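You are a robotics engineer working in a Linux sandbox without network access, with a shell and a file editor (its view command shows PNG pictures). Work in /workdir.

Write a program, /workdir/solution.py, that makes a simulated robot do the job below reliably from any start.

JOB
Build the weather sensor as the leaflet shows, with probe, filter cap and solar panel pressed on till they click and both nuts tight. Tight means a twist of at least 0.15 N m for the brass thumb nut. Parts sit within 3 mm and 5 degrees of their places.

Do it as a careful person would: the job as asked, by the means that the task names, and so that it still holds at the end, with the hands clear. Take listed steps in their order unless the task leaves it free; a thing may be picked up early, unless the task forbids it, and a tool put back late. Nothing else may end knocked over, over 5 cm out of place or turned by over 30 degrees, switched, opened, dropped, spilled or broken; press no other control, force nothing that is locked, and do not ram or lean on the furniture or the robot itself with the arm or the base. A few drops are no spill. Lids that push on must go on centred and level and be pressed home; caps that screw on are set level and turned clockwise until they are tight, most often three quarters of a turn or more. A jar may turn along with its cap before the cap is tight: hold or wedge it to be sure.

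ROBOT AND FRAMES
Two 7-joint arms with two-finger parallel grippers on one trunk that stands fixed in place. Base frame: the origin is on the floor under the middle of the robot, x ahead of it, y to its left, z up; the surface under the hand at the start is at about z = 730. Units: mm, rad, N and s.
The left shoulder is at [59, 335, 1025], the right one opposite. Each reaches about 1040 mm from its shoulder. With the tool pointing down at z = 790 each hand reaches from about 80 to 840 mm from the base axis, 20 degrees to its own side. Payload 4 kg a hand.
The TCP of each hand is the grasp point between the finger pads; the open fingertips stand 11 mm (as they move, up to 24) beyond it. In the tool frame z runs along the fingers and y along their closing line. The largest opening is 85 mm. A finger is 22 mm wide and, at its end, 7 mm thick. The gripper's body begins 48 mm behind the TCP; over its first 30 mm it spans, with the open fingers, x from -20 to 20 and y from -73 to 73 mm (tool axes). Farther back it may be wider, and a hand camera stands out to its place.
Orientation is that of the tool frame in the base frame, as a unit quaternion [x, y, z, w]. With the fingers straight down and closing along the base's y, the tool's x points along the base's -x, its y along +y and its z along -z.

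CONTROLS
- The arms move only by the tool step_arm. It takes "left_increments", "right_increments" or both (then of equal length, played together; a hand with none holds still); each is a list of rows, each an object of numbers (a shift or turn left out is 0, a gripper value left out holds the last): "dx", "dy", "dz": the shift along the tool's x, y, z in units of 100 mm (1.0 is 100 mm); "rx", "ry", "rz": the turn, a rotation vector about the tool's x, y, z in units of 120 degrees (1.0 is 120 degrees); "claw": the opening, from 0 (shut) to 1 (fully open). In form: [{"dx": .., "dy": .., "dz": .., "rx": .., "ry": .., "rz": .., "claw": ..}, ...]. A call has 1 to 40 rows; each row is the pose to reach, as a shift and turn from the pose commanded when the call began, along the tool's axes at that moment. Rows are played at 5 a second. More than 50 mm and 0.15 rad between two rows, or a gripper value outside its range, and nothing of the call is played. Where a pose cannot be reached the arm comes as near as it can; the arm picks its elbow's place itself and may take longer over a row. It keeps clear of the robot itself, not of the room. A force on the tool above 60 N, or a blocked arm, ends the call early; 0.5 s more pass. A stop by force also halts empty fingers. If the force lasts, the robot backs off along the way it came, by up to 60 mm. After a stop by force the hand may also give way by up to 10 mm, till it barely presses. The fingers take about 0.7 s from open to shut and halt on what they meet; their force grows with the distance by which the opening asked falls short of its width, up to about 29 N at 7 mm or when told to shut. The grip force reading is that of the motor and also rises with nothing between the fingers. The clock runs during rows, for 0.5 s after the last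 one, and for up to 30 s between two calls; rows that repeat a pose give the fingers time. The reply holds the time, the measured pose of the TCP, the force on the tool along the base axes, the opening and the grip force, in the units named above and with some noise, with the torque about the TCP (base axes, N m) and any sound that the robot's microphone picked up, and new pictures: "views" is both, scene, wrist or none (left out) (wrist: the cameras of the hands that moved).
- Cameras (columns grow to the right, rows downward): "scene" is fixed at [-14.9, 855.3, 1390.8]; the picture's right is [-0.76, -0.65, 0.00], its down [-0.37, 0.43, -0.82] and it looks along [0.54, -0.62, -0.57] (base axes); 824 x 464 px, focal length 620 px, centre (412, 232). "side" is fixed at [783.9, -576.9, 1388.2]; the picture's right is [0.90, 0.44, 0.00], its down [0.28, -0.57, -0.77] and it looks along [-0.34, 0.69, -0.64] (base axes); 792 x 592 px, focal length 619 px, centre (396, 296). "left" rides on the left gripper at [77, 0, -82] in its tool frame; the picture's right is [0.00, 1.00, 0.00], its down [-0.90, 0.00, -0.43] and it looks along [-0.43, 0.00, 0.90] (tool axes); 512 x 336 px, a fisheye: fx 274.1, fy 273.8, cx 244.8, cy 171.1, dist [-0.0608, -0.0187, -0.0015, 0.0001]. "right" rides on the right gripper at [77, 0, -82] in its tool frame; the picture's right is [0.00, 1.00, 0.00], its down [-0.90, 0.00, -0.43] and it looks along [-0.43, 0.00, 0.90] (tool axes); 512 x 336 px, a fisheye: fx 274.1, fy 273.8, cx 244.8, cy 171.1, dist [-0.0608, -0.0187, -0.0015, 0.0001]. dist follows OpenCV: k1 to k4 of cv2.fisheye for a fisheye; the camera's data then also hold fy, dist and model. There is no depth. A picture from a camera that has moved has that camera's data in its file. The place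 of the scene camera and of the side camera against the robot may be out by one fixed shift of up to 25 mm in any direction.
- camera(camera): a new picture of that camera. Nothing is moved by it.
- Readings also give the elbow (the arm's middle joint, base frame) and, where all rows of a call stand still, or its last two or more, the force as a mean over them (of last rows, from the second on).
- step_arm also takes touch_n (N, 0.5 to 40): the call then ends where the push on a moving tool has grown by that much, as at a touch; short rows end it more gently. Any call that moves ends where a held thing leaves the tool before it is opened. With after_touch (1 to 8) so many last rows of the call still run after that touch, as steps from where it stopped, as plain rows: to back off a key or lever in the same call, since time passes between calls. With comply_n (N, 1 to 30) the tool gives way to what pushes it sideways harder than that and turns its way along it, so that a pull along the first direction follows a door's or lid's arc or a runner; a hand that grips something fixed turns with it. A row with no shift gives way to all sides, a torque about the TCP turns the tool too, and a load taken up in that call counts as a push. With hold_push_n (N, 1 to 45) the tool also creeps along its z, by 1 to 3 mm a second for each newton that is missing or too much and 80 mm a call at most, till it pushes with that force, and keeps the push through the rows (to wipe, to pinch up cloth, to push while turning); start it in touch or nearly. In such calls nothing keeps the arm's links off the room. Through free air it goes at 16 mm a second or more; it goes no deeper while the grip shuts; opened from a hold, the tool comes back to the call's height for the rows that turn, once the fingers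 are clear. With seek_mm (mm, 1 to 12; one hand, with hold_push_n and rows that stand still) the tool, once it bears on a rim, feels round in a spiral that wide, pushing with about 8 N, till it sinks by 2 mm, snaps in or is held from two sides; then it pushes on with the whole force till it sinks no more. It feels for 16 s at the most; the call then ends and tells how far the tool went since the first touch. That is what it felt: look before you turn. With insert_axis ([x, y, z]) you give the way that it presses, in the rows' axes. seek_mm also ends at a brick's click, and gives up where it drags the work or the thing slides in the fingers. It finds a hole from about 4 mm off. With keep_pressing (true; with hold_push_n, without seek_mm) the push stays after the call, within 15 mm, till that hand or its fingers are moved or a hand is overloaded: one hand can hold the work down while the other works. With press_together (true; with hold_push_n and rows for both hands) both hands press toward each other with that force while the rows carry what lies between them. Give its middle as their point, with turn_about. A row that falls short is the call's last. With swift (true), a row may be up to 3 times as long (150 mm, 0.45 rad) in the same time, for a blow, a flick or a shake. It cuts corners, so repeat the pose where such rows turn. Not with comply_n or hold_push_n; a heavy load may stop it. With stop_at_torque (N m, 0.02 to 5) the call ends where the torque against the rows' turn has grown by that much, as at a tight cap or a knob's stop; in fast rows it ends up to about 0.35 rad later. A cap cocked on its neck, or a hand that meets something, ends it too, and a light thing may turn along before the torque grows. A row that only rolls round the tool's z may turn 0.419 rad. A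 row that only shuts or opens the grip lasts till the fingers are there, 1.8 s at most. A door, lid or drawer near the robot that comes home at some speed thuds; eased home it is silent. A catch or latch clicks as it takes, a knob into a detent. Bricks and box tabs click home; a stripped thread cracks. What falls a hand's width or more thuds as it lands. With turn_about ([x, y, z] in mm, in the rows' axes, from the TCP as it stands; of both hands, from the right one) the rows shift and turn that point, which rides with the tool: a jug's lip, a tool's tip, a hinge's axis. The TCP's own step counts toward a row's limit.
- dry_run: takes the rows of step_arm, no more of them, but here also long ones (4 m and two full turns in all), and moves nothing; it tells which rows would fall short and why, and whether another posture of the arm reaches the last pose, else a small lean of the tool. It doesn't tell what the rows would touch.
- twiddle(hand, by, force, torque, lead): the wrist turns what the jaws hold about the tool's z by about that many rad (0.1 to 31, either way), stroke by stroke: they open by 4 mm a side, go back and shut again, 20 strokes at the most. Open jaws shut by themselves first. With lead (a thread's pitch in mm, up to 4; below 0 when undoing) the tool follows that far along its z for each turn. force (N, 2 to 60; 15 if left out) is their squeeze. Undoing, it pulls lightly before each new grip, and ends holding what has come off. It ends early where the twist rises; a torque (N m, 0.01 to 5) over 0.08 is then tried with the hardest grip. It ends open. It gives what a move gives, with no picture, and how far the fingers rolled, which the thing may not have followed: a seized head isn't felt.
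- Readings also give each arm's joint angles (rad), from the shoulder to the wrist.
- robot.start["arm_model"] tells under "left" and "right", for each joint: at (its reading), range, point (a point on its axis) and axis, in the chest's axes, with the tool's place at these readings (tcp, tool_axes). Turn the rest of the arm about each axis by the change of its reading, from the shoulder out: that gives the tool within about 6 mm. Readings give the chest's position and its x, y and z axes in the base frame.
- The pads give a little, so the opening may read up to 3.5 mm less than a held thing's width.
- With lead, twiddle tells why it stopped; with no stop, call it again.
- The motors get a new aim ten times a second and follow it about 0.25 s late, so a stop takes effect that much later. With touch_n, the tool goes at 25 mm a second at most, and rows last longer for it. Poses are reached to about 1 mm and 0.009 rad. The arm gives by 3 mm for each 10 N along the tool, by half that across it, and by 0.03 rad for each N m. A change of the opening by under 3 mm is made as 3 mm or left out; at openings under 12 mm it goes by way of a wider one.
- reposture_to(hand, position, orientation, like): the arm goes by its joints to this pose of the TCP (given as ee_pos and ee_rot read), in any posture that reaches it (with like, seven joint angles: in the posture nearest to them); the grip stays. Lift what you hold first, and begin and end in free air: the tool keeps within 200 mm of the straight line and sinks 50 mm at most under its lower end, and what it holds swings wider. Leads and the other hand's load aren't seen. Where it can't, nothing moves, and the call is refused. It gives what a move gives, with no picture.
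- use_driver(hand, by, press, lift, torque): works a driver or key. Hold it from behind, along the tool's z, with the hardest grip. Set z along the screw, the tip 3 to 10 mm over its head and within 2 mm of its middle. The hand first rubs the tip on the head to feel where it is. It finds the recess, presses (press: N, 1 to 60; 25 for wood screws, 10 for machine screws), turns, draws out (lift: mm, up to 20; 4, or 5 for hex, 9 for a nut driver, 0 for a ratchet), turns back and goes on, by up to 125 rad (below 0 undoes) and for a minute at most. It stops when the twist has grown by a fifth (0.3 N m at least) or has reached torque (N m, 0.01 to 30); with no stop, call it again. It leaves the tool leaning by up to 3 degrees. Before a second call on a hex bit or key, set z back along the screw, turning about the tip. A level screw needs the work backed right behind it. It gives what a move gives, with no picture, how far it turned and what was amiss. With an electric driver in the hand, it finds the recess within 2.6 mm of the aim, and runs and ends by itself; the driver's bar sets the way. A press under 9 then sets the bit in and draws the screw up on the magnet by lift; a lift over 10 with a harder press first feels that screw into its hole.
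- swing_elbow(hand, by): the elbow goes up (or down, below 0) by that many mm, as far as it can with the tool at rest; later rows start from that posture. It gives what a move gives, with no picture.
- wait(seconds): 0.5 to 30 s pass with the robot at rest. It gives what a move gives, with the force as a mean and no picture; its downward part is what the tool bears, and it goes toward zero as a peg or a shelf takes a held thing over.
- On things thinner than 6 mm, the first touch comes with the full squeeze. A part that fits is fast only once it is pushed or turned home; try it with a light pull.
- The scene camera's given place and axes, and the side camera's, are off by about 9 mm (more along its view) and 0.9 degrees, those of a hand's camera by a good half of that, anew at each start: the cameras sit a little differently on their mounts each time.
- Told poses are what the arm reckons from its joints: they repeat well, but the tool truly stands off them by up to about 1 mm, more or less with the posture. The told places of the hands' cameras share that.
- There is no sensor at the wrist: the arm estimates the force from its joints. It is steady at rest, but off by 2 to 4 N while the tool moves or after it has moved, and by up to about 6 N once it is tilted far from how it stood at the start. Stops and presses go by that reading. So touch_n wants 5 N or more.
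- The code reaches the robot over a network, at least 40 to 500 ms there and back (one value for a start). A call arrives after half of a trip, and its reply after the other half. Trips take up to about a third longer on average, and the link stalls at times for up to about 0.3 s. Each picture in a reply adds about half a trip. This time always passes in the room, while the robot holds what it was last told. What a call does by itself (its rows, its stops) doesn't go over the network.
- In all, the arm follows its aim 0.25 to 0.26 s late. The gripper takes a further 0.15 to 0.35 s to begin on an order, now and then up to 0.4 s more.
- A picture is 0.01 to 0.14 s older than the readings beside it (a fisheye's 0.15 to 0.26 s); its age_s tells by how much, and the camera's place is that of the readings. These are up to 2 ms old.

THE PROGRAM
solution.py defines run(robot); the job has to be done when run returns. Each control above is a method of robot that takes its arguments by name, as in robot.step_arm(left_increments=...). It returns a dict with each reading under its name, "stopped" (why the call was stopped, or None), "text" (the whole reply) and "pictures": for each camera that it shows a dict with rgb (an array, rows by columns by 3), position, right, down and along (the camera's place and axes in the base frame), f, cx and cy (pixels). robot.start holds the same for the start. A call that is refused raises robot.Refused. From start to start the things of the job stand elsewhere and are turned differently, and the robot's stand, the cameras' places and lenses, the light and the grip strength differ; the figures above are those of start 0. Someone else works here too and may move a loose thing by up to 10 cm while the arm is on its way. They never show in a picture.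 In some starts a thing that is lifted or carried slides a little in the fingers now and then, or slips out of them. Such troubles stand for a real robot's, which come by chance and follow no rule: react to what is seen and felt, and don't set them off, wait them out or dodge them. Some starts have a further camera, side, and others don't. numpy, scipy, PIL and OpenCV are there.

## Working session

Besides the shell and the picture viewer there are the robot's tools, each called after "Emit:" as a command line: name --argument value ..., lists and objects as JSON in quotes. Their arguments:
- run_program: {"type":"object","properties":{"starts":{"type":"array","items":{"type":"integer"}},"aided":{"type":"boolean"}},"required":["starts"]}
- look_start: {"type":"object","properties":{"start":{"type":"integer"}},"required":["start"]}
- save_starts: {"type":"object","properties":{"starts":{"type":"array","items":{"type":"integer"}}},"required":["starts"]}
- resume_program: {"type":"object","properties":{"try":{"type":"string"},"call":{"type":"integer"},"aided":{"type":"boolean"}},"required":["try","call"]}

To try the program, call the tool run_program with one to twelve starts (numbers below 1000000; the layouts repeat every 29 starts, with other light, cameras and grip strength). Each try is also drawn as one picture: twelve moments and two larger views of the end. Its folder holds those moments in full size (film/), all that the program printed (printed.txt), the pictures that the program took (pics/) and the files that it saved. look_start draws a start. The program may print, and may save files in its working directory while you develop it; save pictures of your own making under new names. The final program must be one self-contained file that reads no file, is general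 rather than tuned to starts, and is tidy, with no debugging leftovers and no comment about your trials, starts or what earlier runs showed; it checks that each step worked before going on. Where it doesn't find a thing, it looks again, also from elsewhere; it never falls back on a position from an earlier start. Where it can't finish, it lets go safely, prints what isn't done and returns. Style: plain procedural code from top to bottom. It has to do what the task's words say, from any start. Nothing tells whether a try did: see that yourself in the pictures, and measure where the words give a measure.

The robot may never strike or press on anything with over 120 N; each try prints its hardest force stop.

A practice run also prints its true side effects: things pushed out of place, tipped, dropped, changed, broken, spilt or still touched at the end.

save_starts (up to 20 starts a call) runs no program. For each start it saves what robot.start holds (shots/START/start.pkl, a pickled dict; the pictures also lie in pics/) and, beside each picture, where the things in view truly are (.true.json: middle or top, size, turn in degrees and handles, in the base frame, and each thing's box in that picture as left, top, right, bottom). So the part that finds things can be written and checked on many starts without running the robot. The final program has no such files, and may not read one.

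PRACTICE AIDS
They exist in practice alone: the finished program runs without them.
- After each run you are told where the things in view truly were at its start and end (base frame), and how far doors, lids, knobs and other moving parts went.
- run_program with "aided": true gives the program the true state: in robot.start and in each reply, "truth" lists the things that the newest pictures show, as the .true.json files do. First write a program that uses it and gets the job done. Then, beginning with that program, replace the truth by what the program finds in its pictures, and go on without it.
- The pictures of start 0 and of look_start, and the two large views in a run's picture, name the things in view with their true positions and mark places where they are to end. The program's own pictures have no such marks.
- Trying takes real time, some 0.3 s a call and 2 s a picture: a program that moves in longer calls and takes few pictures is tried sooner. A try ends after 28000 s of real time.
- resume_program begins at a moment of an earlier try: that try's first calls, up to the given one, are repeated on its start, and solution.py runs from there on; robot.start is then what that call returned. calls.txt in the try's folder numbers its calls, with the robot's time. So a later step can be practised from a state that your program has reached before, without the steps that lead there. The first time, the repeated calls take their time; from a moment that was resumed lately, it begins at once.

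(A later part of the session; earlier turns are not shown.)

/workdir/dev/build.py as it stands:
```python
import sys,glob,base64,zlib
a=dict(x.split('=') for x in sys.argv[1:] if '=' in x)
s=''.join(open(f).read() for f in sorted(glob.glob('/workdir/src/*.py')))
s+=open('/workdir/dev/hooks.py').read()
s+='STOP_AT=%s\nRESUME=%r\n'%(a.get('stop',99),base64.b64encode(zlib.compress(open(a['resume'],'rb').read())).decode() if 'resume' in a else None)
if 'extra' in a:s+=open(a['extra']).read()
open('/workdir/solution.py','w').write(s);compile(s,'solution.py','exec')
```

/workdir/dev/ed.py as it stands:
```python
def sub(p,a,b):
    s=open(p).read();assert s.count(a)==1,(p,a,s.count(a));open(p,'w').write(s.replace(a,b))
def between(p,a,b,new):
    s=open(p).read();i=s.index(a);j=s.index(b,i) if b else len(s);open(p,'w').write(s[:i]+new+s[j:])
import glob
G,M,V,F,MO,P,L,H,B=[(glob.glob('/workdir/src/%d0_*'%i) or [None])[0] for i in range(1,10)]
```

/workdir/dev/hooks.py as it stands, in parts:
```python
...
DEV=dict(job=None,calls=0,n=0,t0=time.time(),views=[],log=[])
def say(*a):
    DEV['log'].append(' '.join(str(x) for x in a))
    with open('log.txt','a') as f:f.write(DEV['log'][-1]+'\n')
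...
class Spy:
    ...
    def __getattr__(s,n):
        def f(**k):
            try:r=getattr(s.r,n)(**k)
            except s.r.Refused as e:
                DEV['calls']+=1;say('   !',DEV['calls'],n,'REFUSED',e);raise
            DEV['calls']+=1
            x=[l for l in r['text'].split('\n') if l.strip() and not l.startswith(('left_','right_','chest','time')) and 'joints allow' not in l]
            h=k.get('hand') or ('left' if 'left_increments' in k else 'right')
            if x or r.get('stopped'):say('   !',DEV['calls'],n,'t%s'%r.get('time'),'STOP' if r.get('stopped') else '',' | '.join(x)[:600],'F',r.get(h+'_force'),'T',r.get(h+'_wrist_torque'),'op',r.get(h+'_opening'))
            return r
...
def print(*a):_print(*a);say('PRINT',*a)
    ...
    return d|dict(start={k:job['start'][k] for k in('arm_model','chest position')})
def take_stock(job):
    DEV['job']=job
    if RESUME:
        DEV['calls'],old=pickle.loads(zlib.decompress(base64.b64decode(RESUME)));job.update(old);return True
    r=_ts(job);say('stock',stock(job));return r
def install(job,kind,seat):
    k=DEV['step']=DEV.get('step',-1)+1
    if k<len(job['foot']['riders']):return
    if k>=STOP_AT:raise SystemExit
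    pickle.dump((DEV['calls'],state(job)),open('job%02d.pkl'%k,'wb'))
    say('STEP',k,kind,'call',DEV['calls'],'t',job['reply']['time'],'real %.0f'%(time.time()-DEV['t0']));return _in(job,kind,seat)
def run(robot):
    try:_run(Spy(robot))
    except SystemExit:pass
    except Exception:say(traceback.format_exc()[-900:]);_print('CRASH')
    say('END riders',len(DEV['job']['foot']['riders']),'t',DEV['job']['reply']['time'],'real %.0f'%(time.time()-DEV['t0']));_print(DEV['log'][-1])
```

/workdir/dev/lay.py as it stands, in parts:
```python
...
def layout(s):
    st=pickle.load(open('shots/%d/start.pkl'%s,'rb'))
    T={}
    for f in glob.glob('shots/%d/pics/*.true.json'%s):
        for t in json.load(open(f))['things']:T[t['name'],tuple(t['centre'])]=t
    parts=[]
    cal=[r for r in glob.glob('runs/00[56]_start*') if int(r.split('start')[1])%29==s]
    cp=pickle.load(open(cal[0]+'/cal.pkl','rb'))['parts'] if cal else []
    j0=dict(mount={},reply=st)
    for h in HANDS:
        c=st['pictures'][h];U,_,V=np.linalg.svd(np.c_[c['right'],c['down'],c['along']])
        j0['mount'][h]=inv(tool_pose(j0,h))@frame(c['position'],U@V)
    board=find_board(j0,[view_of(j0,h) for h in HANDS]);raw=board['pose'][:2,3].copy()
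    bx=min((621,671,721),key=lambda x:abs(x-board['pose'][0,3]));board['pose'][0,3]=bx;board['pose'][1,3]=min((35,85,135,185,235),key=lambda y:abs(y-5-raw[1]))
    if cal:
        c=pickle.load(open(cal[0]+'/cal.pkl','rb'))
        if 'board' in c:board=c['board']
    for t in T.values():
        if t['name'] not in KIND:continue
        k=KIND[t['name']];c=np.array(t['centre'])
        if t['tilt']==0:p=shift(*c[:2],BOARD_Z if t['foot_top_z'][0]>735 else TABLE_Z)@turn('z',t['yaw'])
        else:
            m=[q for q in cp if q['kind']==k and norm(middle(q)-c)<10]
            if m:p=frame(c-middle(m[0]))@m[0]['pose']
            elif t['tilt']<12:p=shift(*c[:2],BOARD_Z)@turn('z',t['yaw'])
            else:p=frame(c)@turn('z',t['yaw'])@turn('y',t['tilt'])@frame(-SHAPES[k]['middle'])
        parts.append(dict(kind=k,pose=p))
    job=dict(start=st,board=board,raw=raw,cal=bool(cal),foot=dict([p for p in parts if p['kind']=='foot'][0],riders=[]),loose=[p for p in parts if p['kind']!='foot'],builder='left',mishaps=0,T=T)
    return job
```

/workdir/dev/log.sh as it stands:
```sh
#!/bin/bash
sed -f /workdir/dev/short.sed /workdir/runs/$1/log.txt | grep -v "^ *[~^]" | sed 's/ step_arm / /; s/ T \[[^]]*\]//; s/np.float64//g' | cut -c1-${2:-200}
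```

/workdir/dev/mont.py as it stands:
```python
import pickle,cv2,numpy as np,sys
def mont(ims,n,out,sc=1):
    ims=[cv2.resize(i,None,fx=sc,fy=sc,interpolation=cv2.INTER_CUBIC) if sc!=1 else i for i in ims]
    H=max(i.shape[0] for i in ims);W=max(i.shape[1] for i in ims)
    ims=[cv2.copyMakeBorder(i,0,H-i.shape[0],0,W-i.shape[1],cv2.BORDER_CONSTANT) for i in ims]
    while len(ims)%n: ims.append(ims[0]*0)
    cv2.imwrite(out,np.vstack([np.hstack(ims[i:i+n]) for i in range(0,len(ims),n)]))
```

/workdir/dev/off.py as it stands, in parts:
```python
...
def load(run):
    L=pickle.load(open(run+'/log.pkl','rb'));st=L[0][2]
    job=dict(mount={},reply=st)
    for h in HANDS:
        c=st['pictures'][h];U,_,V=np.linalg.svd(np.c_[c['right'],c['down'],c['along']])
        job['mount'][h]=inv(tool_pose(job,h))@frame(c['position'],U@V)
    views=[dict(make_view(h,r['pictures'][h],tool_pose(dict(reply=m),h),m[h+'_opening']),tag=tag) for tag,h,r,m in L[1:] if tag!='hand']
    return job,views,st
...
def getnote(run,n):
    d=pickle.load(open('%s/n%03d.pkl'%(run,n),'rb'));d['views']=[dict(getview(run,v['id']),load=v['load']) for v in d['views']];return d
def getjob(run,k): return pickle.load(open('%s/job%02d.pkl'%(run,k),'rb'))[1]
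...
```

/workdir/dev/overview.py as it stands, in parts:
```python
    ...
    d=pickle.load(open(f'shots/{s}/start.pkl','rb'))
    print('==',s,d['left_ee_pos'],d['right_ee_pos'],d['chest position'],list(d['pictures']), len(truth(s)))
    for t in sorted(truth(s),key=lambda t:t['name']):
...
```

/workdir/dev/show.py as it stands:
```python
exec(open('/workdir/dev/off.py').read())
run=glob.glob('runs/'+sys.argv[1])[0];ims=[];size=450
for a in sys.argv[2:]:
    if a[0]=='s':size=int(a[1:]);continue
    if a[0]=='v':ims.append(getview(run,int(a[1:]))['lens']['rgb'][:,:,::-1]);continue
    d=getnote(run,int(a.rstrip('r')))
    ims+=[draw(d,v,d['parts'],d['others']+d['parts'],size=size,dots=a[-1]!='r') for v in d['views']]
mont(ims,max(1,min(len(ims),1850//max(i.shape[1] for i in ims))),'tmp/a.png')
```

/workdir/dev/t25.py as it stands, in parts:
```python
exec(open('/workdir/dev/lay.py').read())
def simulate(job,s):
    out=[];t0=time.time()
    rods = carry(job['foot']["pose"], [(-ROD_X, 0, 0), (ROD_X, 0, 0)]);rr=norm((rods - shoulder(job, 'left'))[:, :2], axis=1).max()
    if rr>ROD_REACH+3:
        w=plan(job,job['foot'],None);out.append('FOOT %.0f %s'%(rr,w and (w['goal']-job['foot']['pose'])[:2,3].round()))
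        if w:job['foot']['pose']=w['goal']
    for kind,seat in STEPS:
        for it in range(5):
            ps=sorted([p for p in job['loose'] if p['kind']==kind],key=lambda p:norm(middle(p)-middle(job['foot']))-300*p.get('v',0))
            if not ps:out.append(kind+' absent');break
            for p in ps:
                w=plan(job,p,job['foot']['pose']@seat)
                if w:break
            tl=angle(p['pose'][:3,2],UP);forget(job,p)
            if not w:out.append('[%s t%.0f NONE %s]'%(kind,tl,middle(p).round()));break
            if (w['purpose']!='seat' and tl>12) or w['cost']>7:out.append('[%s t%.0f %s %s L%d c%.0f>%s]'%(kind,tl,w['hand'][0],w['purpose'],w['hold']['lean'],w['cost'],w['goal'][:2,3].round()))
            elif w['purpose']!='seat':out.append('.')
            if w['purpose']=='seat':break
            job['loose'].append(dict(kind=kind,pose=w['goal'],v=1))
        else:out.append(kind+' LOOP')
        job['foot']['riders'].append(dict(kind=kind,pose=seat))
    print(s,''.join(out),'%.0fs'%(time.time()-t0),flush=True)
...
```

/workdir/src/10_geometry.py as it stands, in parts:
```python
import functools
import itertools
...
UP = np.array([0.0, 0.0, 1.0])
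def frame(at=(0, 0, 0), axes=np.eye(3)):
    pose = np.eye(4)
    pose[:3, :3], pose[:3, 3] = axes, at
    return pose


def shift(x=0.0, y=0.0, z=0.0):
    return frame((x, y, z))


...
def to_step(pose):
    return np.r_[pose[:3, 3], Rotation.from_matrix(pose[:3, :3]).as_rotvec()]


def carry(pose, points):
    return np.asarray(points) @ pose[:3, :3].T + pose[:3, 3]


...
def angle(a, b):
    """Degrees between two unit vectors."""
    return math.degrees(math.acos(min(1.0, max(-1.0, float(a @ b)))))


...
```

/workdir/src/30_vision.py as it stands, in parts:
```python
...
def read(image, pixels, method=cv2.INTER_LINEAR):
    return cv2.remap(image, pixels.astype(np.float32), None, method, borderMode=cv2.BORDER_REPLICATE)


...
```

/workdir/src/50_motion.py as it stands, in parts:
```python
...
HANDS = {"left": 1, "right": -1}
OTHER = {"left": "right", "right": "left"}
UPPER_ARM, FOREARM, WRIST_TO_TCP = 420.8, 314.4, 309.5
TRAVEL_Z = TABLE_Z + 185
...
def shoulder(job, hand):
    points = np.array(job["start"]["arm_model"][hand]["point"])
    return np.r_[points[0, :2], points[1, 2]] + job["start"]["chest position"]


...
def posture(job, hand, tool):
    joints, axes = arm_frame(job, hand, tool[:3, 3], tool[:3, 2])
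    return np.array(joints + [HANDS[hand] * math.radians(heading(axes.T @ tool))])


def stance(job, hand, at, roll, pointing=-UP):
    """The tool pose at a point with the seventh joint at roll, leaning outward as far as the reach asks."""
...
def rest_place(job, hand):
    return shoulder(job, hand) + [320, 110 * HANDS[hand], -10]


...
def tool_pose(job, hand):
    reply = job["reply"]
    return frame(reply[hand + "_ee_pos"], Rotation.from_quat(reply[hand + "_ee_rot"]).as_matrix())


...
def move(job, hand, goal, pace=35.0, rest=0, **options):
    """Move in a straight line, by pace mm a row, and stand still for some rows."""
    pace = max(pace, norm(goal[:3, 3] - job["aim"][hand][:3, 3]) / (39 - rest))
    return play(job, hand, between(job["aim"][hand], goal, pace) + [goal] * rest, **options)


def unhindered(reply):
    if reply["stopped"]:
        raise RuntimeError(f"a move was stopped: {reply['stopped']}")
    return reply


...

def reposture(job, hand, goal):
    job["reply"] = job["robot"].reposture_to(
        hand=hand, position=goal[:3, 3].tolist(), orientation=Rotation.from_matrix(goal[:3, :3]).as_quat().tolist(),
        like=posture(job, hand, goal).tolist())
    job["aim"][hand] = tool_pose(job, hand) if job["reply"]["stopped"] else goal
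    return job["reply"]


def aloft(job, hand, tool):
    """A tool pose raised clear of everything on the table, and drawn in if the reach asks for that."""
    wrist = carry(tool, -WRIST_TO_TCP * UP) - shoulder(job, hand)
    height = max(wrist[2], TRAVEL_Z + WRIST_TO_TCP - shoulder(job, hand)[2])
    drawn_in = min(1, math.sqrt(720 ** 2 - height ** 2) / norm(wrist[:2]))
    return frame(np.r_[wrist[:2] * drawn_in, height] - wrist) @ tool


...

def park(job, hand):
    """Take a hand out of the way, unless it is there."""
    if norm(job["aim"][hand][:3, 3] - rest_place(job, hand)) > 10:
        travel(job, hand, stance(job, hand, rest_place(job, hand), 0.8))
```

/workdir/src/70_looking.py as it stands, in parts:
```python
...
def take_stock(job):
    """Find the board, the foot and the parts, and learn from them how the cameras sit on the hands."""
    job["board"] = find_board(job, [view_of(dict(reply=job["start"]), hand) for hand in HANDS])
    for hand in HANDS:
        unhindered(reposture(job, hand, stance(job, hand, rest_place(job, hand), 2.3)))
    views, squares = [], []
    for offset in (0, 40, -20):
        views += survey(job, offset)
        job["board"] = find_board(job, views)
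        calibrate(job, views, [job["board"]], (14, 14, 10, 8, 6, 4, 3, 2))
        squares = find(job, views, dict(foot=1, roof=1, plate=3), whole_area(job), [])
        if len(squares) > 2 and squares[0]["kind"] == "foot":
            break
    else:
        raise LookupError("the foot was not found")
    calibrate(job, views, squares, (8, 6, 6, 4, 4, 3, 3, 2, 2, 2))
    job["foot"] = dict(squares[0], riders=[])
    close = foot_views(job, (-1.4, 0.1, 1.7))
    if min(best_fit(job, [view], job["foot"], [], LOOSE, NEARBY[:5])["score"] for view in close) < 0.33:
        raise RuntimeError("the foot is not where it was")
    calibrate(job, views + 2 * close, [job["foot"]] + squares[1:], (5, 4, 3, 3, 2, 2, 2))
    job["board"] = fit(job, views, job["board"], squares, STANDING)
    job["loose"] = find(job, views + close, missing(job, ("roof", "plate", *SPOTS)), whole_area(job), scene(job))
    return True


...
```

View /workdir/tmp/b.png

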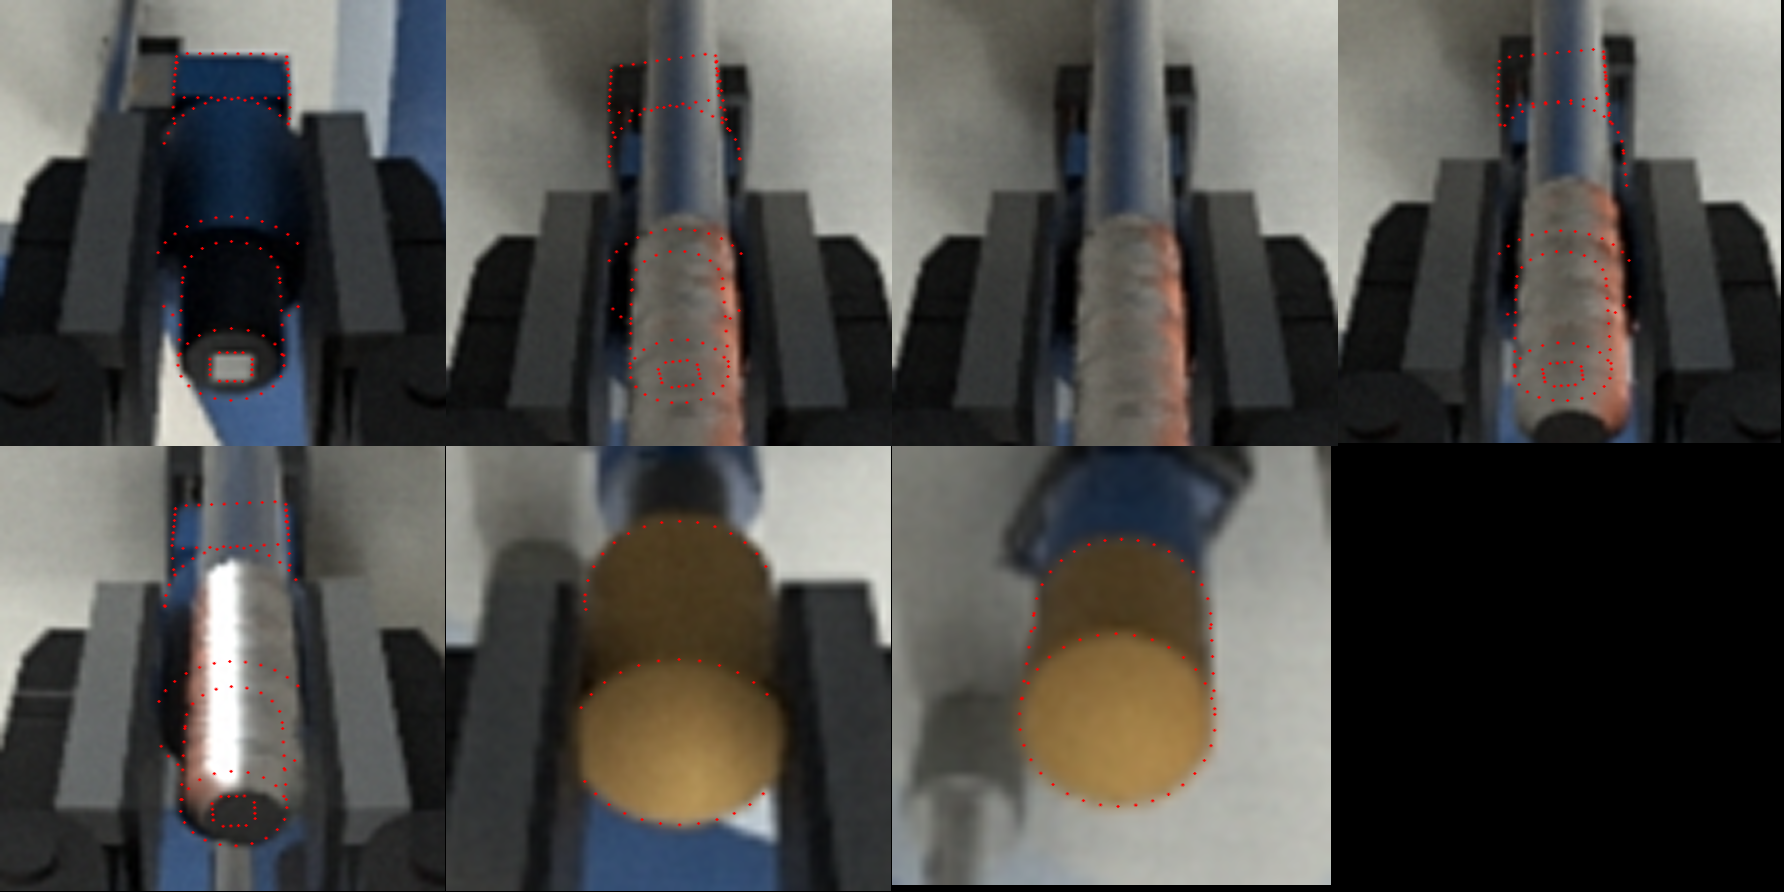

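View /workdir/tmp/a.png

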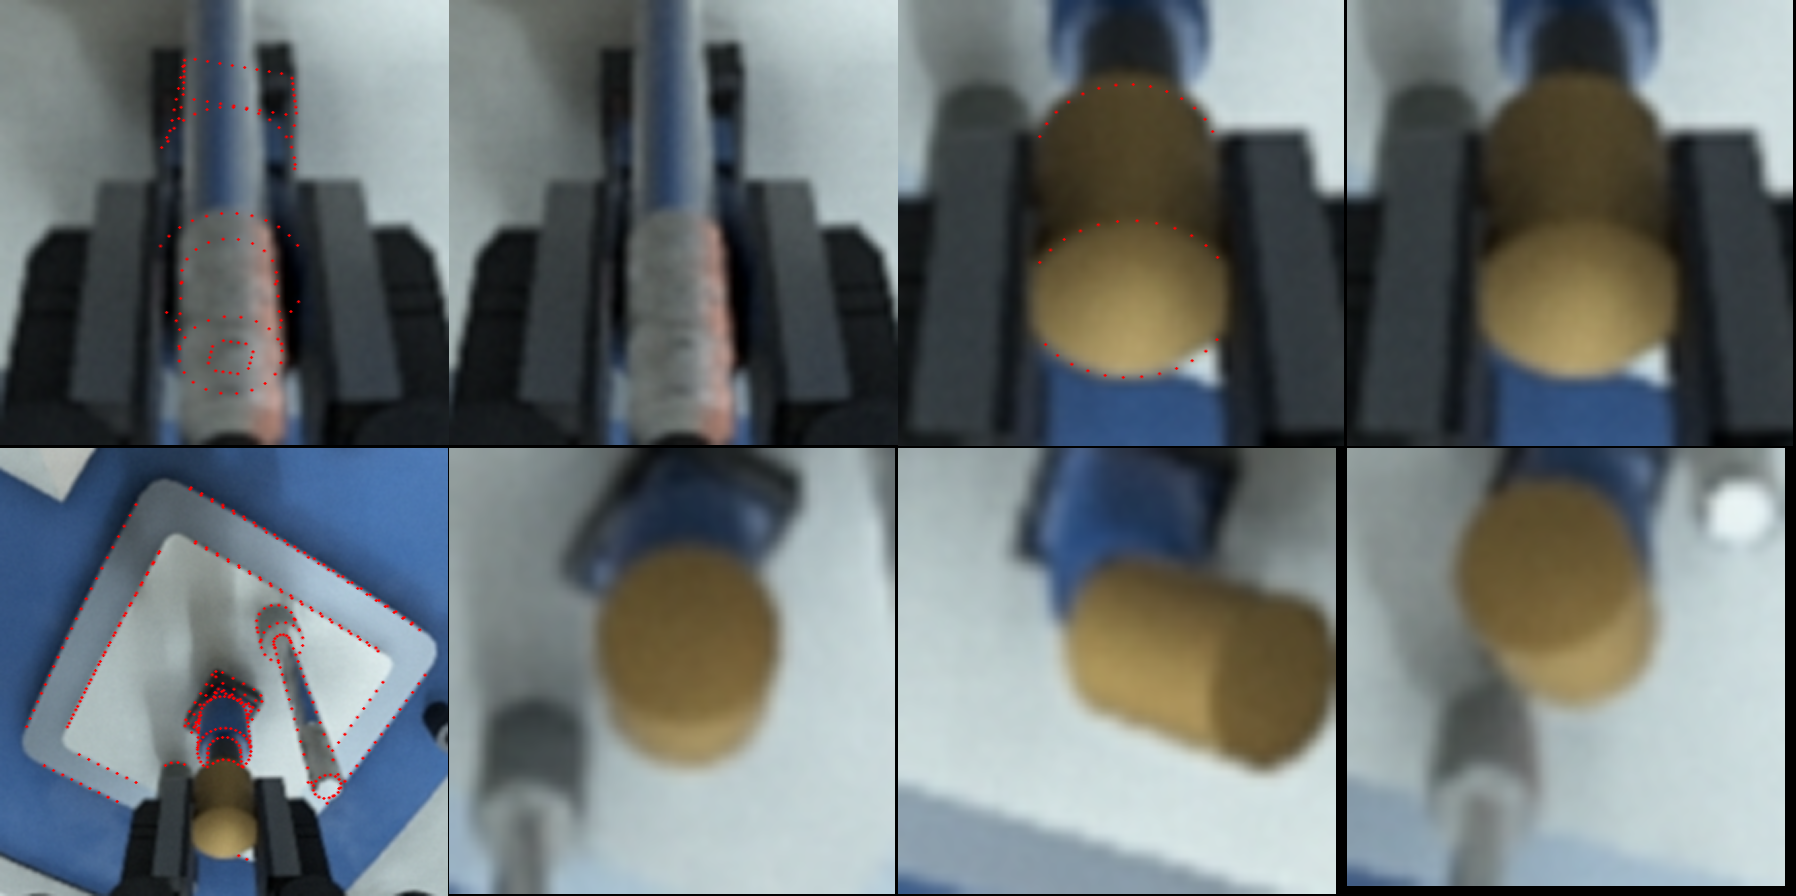

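```bash
cd /workdir && for r in runs/00[78]_* runs/016_*; do echo "== $r"; dev/log.sh $(basename $r) 150 | awk '/^STEP/{k=$3} /^ grip/{g=g" "$3"/"$4} /^ down/{printf "\n%s %s/%s g%s",k,$3,$5,g;g=""} /went/{match($0,/went \[[^]]*\]/);printf " %s",substr($0,RSTART,RLENGTH)} /snap/{printf " snap"} /^ pressed|^ sought/{printf " %s %s",$1,$2}' | awk 'NF' | grep "probe\|cap\|panel\|went" ; done; dev/log.sh 016_start61 170 | sed -n '/STEP 12/,$p' | head -120
```

```text
== runs/007_start2
 went [0.3, 0.1, -1.6] pressed 7.2
cap / g [-0.42/0.16 [-0.19/0. [-1.01/0.35 [-0.16/-0.1 went [0.2, -0.7, -13.3] snap pressed -11.5
plate / g [/0.29 [/0.01 went [-1.2, 0.1, -71.6] sought 1.1
== runs/007_start4
 went [-0.8, 0.8, -7.8] snap pressed -0.3 snap
cap / g [-0.41/0.16 [/0.01 [-0.05/0.28 [-0.27/-0.15 went [-0.1, 0.1, -1.5] pressed -0.7
plate / g [/0.51 [/0.07 went [-0.4, 0.2, -72.1] sought 0.3
== runs/008_start17
== runs/008_start2
== runs/008_start24
== runs/008_start4
cap / g [/0.02 [/0.17 [-0.28/0.36 [-0.27/-0.16 snap pressed -0.8
plate / g [/0.14 [/0.28 went [-1.0, 1.8, 0.1] sought 2.9 went [-3.5, -1.4, 0.0] sought -0.2
roof / g [/0.57 [/0.21 went [0.5, -1.8, 0.4] sought 8.7
== runs/016_start58
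probe 4.9/9 g -0.1/0.1 5.1/-0.3 pressed 4.3 went [0.3, -2.0, -0.3] sought 4.0
probe 8.1/9 g -2.4/0.4 -1.9/-0.2 0.4/0 2.5/-0.1 0/-0.1 0.2/0.1 snap pressed 0.3
cap 10.8/11.5 g -0.7/0.1 -0.3/0 pressed 1.4 went [1.1, -3.2, -1.0] sought 0.3
== runs/016_start61
probe 9.7/9 g -0.8/0.1 -3.2/0.4 0.5/0.2 0.3/0 snap pressed 1.4
cap 10.3/11.5 g -0.3/0.2 0/0 pressed -0.6 went [-1.3, 0.7, -0.5] snap sought -1.1
spacer 52.2/53.0 g -0.1/0.2 -0.1/0 went [-1.3, -0.1, -53.2] sought -1.3
spacer 32.5/32.5 g 0.1/0.2 went [-1.1, 1.8, -32.8] sought -0.6
spacer 31.0/32.5 g -0.2/0.2 went [-1.0, 0.5, -31.7] sought -0.5
nut 9.8/12.0 g -0.6/0 went [1.6, -7.1, -0.2] sought 5.0
nut 10.7/12.0 g -0.1/0.2 0/0 went [-2.3, 2.2, -0.1] sought 6.2
== runs/016_start78
probe 7.3/9 g -0.1/0.2 4.1/-0.1 -0.1/0.3 2.1/-0.8 0/0.1 0.4/0.3 snap pressed -0.2
cap 1.0/11.5 g -0.3/0.3 0/-0.1 snap pressed -10.7
spacer 71.8/73.5 g -0.8/0.3 went [-0.5, 0.6, -71.9] sought 0.1
== runs/016_start86
probe 2.4/9 g 0.2/0.4 0.5/0 pressed 2.3 went [-0.5, -0.7, -0.1] sought 2.3 snap
cap 12.7/11.5 g 0.6/0.3 0/0.1 snap pressed 2.0
STEP 12 nut call 345 t 745.3 real 1395
 PLAN nut [511. -62. 748.] tilt 0 left seat lean 0 cost 2.9
 inspect nut 0.52 0.3 0.2 0 0 0 0 n77
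 grasp 22.9 0 0 0 0 0.1 0.3
 grip 0.60 -0.6 0 0 0 -0.2 0 n78
 foot 0.40 2 0 0 0 0 0 0.1 n79
 ! 358 t778.4 STOP r7 touch F [-1.1, -0.1, 1.0] op 22.9
 down True 9.8 of 12.0
 ! 359 t791.2 STOP went [1.6, -7.1, -0.2] | r15 sank F [1.6, -1.9, -1.2] op 22.9
 sought 5.0
 foot 0.29 4 -0.9 5.9 0 0 0 3.1 n80
PRINT Trying again: the foot is not where it was.
 foot again 0.50 -6.4 5.7 -0.1 -0.1 0 -177.3 n81
 foot 0.51 2 0 -0.3 -0.1 0 0 0 n82
 foot 0.39 4 -0.2 -0.1 0 0 0 0.1 n83
 on seat 0.08 -0.4 -0.1 -0.9 0.1 0.1 0 n84
 on seat 0.08 -0.4 -0.1 -0.9 0.1 0.1 0 n85
 search nut .
 search nut .
 PLAN nut [ 575. -182. 748.] tilt 0 right stand lean 0 cost 1.0
 inspect nut 0.63 0 0.2 0 0 0 0 n86
 grasp 22.1 -0.2 -0.3 -0.1 -0.1 0.1 -0.1
 set down False 0.2 0.2 0.3 0 -0.1 -0.2
 PLAN nut [ 546. -130. 748.] tilt 0 left seat lean 0 cost 1.6
 inspect nut 0.55 -0.1 -0.4 0 0 0 0 n87
 grasp 22.9 -0.1 -0.4 0.5 -0.1 -0.1 0
 grip 0.66 -0.1 0.2 0 0 -0.2 0 n88
 foot 0.55 2 0.2 0 -0.1 0 0 -0.1 n89
 grip 0.66 0 0 0 0 -0.3 0 n90
 foot 0.55 2 -0.2 0.3 0.1 0 0 0 n91
 ! 418 t963.4 STOP r7 touch F [-1.0, -0.6, 0.9] op 22.9
 down True 10.7 of 12.0
 ! 419 t970.4 STOP went [-2.3, 2.2, -0.1] | r15 sank F [-0.7, -0.1, 0.5] op 22.5
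 sought 6.2
 foot 0.47 4 -3.2 2.0 0 0 0 2.6 n92
 on seat 0.71 0.9 -1.0 9.3 0.6 0.6 0 n93
 PLAN nut [661. 174. 851.] tilt 1 left seat lean 0 cost 1.6
 inspect nut 0.63 -0.8 1.6 -2.7 1.9 0.6 6.9 n94
 PLAN nut [660. 176. 849.] tilt 3 left seat lean 0 cost 1.7
 inspect nut 0.69 -0.1 0.3 0.1 1.6 0 1.6 n95
 grasp 22.1 0.4 -0.2 -0.3 0.2 -0.1 0
 grip 0.57 0.2 0.2 0 0 -0.2 0 n96
 foot 0.26 2 0.9 0.3 0.1 0 0 0.9 n97
PRINT Trying again: the foot is not where it was.
 ! 438 t1017.4 STOP r11 touch F [-0.6, -0.4, 1.7] op 22.1
 set down True -0.1 -0.4 -2.0 -0.1 -0.1 0.1
 foot again 0.49 -20 0.2 0.1 0 0 1.0 n98
 foot 0.45 2 0.1 0 -0.2 0 0 -0.4 n99
 PLAN nut [571. 305. 748.] tilt 0 left seat lean 0 cost 1.7
 inspect nut 0.39 -0.3 0.3 0 0 0 0 n100
 grasp 22.9 -0.3 -0.1 -0.1 0 0.1 -0.2
 grip 0.68 -0.8 0.1 0 0 -0.3 0 n101
 foot 0.58 2 -0.3 -0.3 0.1 0 0 0.3 n102
 grip 0.67 0 0 0 0 -0.3 0 n103
 foot 0.57 2 0.3 0.2 0.1 0 0 0 n104
 ! 465 t1093.0 STOP r11 touch F [-0.8, -1.0, 2.5] op 22.9
 down True 4.9 of 12.0
 foot 0.58 4 -0.4 0.2 0 0 0 -0.2 n105
 on seat 0.69 0.3 -1.7 8.0 0.7 0.3 0 n106
 foot 0.54 2 0 -0.4 0 0 0 0.1 n107
 nut 0.71 [ 1.6 -0. 7.7] n108
 long [-2.1, 1.7, 1.4] 22.9 [ 0.1 0.7 -1.4] 1126.0
 long [-5.6, 0.8, 0.4] 22.9 [ 0.3 0.3 -0.2] 1137.2
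 long [-5.3, 0.7, -0.5] 22.1 [ 0.5 1.1 -0.6] 1148.4
 long [-6.3, 1.3, 0.8] 22.1 [-0. 1.1 -0.5] 1159.3
 long [-4.2, 0.6, 0.7] 22.1 [-0.1 1.2 -0.8] 1170.9
 long [-6.1, 0.4, 0.5] 22.1 [-0.1 0.9 -0. ] 1182.0
 foot 0.54 2 0.4 -0.2 0 0 0 0.4 n109
 nut 0.63 [1.1 0.7 4.2] n110
 stroke 70 [-0.7 0. -0.4] [-6.8, 3.5, 10.0] 0.06 1202.4
 ! 495 t1209.6 STOP r5 the torque grew by the amount asked F [-0.2, -1.0, 2.2] op 22.9
 stroke 66 [-0.5 0.2 -2. ] [-0.2, -1.0, 2.2] 0.05 1209.6
 stroke 70 [-0.7 0.3 -0.5] [-2.2, 0.6, 10.4] 0.19 1216.7
 ! 501 t1222.7 STOP r4 the torque grew by the amount asked F [-0.1, -1.3, 1.3] op 22.5
 stroke 26 [-0.6 0.9 -1.7] [-0.1, -1.3, 1.3] -0.12 1222.7
 stroke 70 [-0.9 0.4 0.4] [-4.1, -0.6, 9.5] -0.09 1230.3
 ! 507 t1239.5 STOP r5 the torque grew by the amount asked F [-0.2, 0.4, 1.7] op 22.1
 stroke 69 [-0.9 0.4 -2. ] [-0.2, 0.4, 1.7] 0.14 1239.5
 stroke 70 [-1. 0.7 -1.2] [-3.0, 0.5, 10.8] 0.03 1245.6
 ! 513 t1251.1 STOP r3 the torque grew by the amount asked F [-0.4, 0.7, 1.0] op 22.5
 stroke 18 [-0.7 1. -1.8] [-0.4, 0.7, 1.0] -0.07 1251.1
 ! 516 t1255.1 STOP r3 the torque grew by the amount asked F [-0.4, 0.5, 1.5] op 22.1
 stroke 14 [-0.3 1. -1. ] [-0.4, 0.5, 1.5] -0.02 1255.1
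 ! 519 t1259.1 STOP r3 the torque grew by the amount asked F [-1.0, 0.5, 1.0] op 22.1
 stroke 16 [ 1. 0.5 -1.2] [-1.0, 0.5, 1.0] -0.09 1259.1
 foot 0.59 1 -0.9 0.9 0 0 0 -0.5 n111
 nut 0.62 [ 1.7 -0.4 2.8] n112
STEP 13 nut call 523 t 1266.8 real 2787
 survey panel:0:0.59
 survey panel:0:0.58
 survey panel:0:0.57
 survey panel:0:0.58
 survey panel:0:0.56
PRINT Stopped, as a part was not found. Not done: nut, panel.
END riders 13 t 1599.1 real 3252
```

```bash
cd /workdir && cat > dev/t28.py <<'E'
exec(open('/workdir/dev/off.py').read())
for run,k,n in (('runs/016_start86',4,32),('runs/016_start78',12,80),('runs/016_start78',6,48),('runs/016_start86',0,1)):
    job=getjob(run,k);d=getnote(run,n);v=d['views'][-1];t=v['tool'];h=v['hand']
    print(h,t[:3,3].round(),t[:3,2].round(2),t[:3,0].round(2),posture(job,h,t).round(2),posture(job,h,aloft(job,h,t)).round(2),aloft(job,h,t)[:3,3].round())
print(job['start']['arm_model']['left']['range'])
E
python dev/t28.py; grep -n "REFUSED" -B3 runs/016_start86/log.txt | head -8; grep "! 359\|! 419" runs/016_start61/log.txt; sed -n 183,192p runs/016_start86/calls.txt; python dev/show.py 016_start61 79 79r 80 97 97r 89 s600
```

```text
left [529. 107. 808.] [ 0.88  0.01 -0.47] [0.47 0.01 0.88] [ 0.86  0.97  0.    2.32 -0.83 -1.18 -0.12] [ 0.86  0.17  0.    2.16 -1.5  -0.75  0.97] [ 529.  107. 1080.]
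left [478. -84. 819.] [ 0.75 -0.44 -0.5 ] [ 0.43 -0.25  0.87] [ 0.98  0.9   0.    2.22 -0.46 -1.03  0.01] [ 0.98  0.24  0.    2.06 -1.21 -0.42  0.94] [ 478.  -84. 1070.]
left [426.  71. 809.] [ 0.86  0.15 -0.49] [0.48 0.08 0.87] [ 1.25  0.94  0.    2.26 -1.39 -1.07 -0.07] [ 1.25  0.21  0.    2.1   1.26  1.13 -2.2 ] [ 426.   71. 1073.]
left [522. 221. 812.] [ 0.61 -0.   -0.79] [ 0.79 -0.    0.61] [ 0.38  0.62  0.    2.36 -0.47 -0.51  0.12] [ 0.38  0.16  0.    2.17  0.88  0.29 -1.16] [522. 221. 980.]
[[-3.05433, 3.05433], [-2.19911, 2.19911], [-3.05433, 3.05433], [0.03491, 2.53073], [-3.05433, 3.05433], [-2.04204, 2.04204], [-3.05433, 3.05433]]
74-  PLAN spacer [548. 108. 736.] tilt 92 left stand lean -30 cost 7.1
75-  inspect spacer 0.61 1.9 0 -0.2 -0.3 -1.7 -0.1 n32
76-  grasp 12.8 0.6 -0.4 -0.1 0 0.4 0.1
77:   ! 186 reposture_to REFUSED it found no way there; nothing moved
78:   ! 187 reposture_to REFUSED it found no way there; nothing moved
79-PRINT Trying again: it found no way there; nothing moved.
80:   ! 189 reposture_to REFUSED it found no way there; nothing moved
81:   ! 190 reposture_to REFUSED it found no way there; nothing moved
   ! 359 step_arm t791.2 STOP the left tool went since the first touch: [1.6, -7.1, -0.2] | stopped in row 15 (left hand): it sank and bears again, or is held from two sides; the commanded pose is now the measured one F [1.6, -1.9, -1.2] T [0.15, -0.17, -0.16] op 22.9
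   ! 419 step_arm t970.4 STOP the left tool went since the first touch: [-2.3, 2.2, -0.1] | stopped in row 15 (left hand): it sank and bears again, or is held from two sides; the commanded pose is now the measured one F [-0.7, -0.1, 0.5] T [0.32, -0.07, -0.04] op 22.5
183 450.7 s step_arm
184 451.9 s step_arm
185 454.2 s step_arm
186 455.9 s wait
187 458.4 s wait
188 460.8 s wait
189 463.2 s wait
190 465.6 s wait
191 468.1 s wait
192 470.6 s wait
```

View /workdir/tmp/a.png

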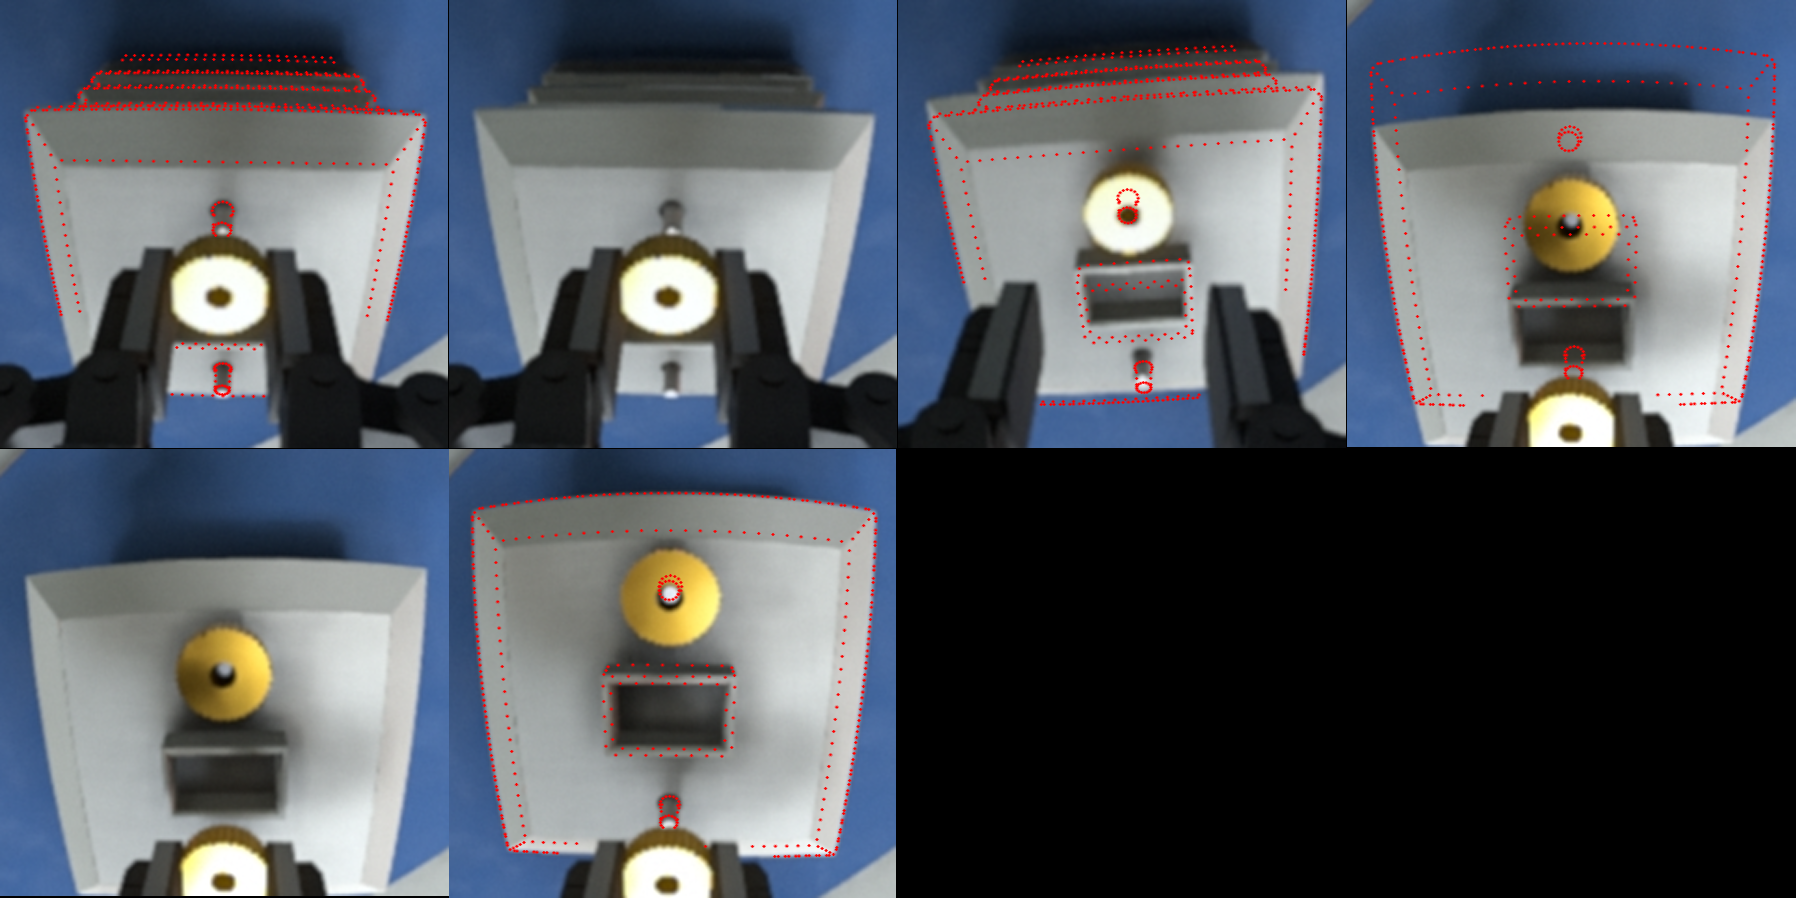

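View /workdir/runs/016_start86/film.png

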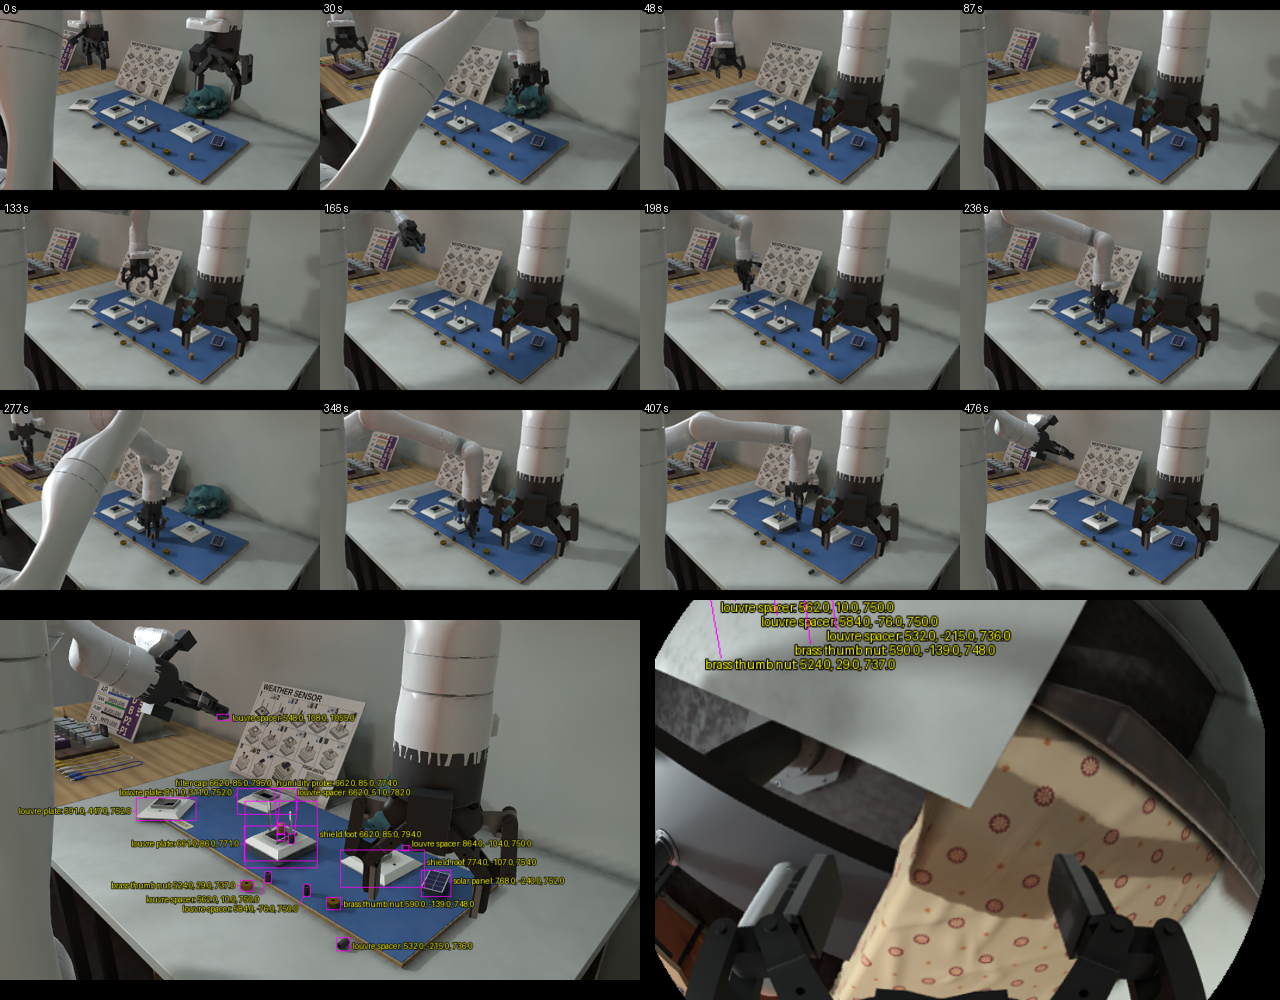

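```bash
cd /workdir && python - <<'E'
exec(open('dev/ed.py').read())
between(MO,'def reposture(','def park(','''def reposture(job, hand, goal, onward):
    """Go to goal by the joints, with the wrist flexed to the side that suits the onward pose."""
    joints = posture(job, hand, goal)
    flipped = joints - [0, 0, 0, 0, math.copysign(math.pi, joints[4]), 2 * joints[5], math.copysign(math.pi, joints[6])]
    like = min(joints, flipped, key=lambda angles: norm(angles - posture(job, hand, onward)))
    reply = job["reply"] = job["robot"].reposture_to(
        hand=hand, position=goal[:3, 3].tolist(), orientation=Rotation.from_matrix(goal[:3, :3]).as_quat().tolist(),
        like=like.tolist())
    job["aim"][hand] = tool_pose(job, hand) if reply["stopped"] else goal
    unhindered(reply)


def aloft(job, hand, tool):
    """A tool pose raised clear of everything on the table, and drawn in if the reach asks for that."""
    wrist = carry(tool, -WRIST_TO_TCP * UP) - shoulder(job, hand)
    height = max(wrist[2], TRAVEL_Z + WRIST_TO_TCP * (1 - tool[2, 2]) / 2 - shoulder(job, hand)[2])
    drawn_in = min(1, math.sqrt(720 ** 2 - height ** 2) / norm(wrist[:2]))
    return frame(np.r_[wrist[:2] * drawn_in, height] - wrist) @ tool


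def travel(job, hand, goal, **options):
    """Go up, across by the joints, and down to goal."""
    raised, over_goal = aloft(job, hand, job["aim"][hand]), aloft(job, hand, goal)
    if raised[2, 3] > job["aim"][hand][2, 3] + 10:
        unhindered(move(job, hand, raised))
    stops = (raised[:3, 3] + over_goal[:3, 3]) / 2, raised[:3, 3], rest_place(job, hand) + [100, 0, 0]
    detours = [[stance(job, hand, (*stop[:2], TRAVEL_Z), posture(job, hand, goal)[6] / 2)] for stop in stops]
    for detour in [[], *detours]:
        if norm(to_step(inv(job["aim"][hand]) @ over_goal) * np.repeat([1, 100], 3)) < 15:
            break
        with contextlib.suppress(job["robot"].Refused):
            for pose in detour:
                reposture(job, hand, pose, pose)
            reposture(job, hand, over_goal, goal)
    else:
        unhindered(move(job, hand, over_goal))
    return unhindered(move(job, hand, goal, **options))


''')
sub(G,'import functools','import contextlib\nimport functools')
sub(L,'''        unhindered(reposture(job, hand, stance(job, hand, rest_place(job, hand), 2.3)))''','''        travel(job, hand, stance(job, hand, rest_place(job, hand), 2.3))''')
sub('dev/hooks.py',"DEV['calls']+=1;say('   !',DEV['calls'],n,'REFUSED',e);raise","say('   !',DEV['calls'],n,'REFUSED',e);raise")
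sub('dev/hooks.py',"            x=[l for l","            with open('calls.pkl','ab') as g:pickle.dump((DEV['calls'],n,k,{a:b for a,b in r.items() if a!='pictures'}),g)\n            x=[l for l")
sub('dev/t25.py',"            if w['purpose']=='seat':break\n","            if min((w['pose']@w['hold']['grip'])[2,2]**2,(w['goal']@w['hold']['grip'])[2,2]**2)<0.7:TR.append((s,kind,w['hand'],(w['pose']@w['hold']['grip']).round(6).tolist(),(w['goal']@w['hold']['grip']).round(6).tolist()))\n            if w['purpose']=='seat':break\n")
sub('dev/t25.py',"def simulate","TR=[]\ndef simulate")
open('dev/t25.py','a').write("  pickle.dump(TR,open('tmp/tr%s.pkl'%sys.argv[1],'wb'))\n")
E
(python dev/t25.py 0 > tmp/o1.txt 2>&1 & python dev/t25.py 1 > tmp/o2.txt 2>&1; wait); python - <<'E'
import pickle
TR=pickle.load(open('tmp/tr0.pkl','rb'))+pickle.load(open('tmp/tr1.pkl','rb'));print(len(TR))
open('tmp/x2.py','w').write('TR=%r\n'%TR+'''
def take_stock(job):
    DEV['job']=job;job['foot']=dict(riders=[])
    k=int(round(job['start']['left_ee_pos'][0]*10))
    part={PARTS}[k]
    for hand in HANDS:travel(job, hand, stance(job, hand, rest_place(job, hand), 0.8))
    for s,kind,h,a,b in TR[part::4]:
        park(job,OTHER[h])
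        for p in (a,b):
            p=np.array(p);u,_,v=np.linalg.svd(p[:3,:3]);p[:3,:3]=u@v;p=shift(z=70 if norm(p[:2,3]-FOOT[k])>330 else 135)@p
            try:travel(job,h,p)
            except Exception as e:say('EXC',e)
            d=np.array(job['reply'][h+'_joint angles'])-posture(job,h,p)
            say(s,kind,h,'lean %.0f'%angle(p[:3,2],-UP),'off %.1f'%norm(to_step(inv(p)@tool_pose(job,h))*[1,1,1,57,57,57]),*((posture(job,h,p).round(1),d.round(1)) if norm(d)>0.6 else ()))
    raise SystemExit
'''.replace('{PARTS}',repr({int(round(pickle.load(open('shots/%d/start.pkl'%s,'rb'))['left_ee_pos'][0]*10)):i for i,s in enumerate((0,2,4,17))})))
open('tmp/x2.py','a').write('FOOT=%r\n'%{int(round(pickle.load(open('shots/%d/start.pkl'%s,'rb'))['left_ee_pos'][0]*10)):f for s,f in ((0,(563,135)),(2,(563,85)),(4,(563,185)),(17,(663,185)))})
E
tail -1 tmp/x2.py; python dev/build.py extra=tmp/x2.py && python dev/lint.py
```

```text
26
FOOT={5044: (563, 135), 5094: (563, 85), 4617: (563, 185), 4616: (663, 185)}
shadows piece shape
shadows shape middle
shadows in_sight spread
shadows effort rise
unused top set()
```

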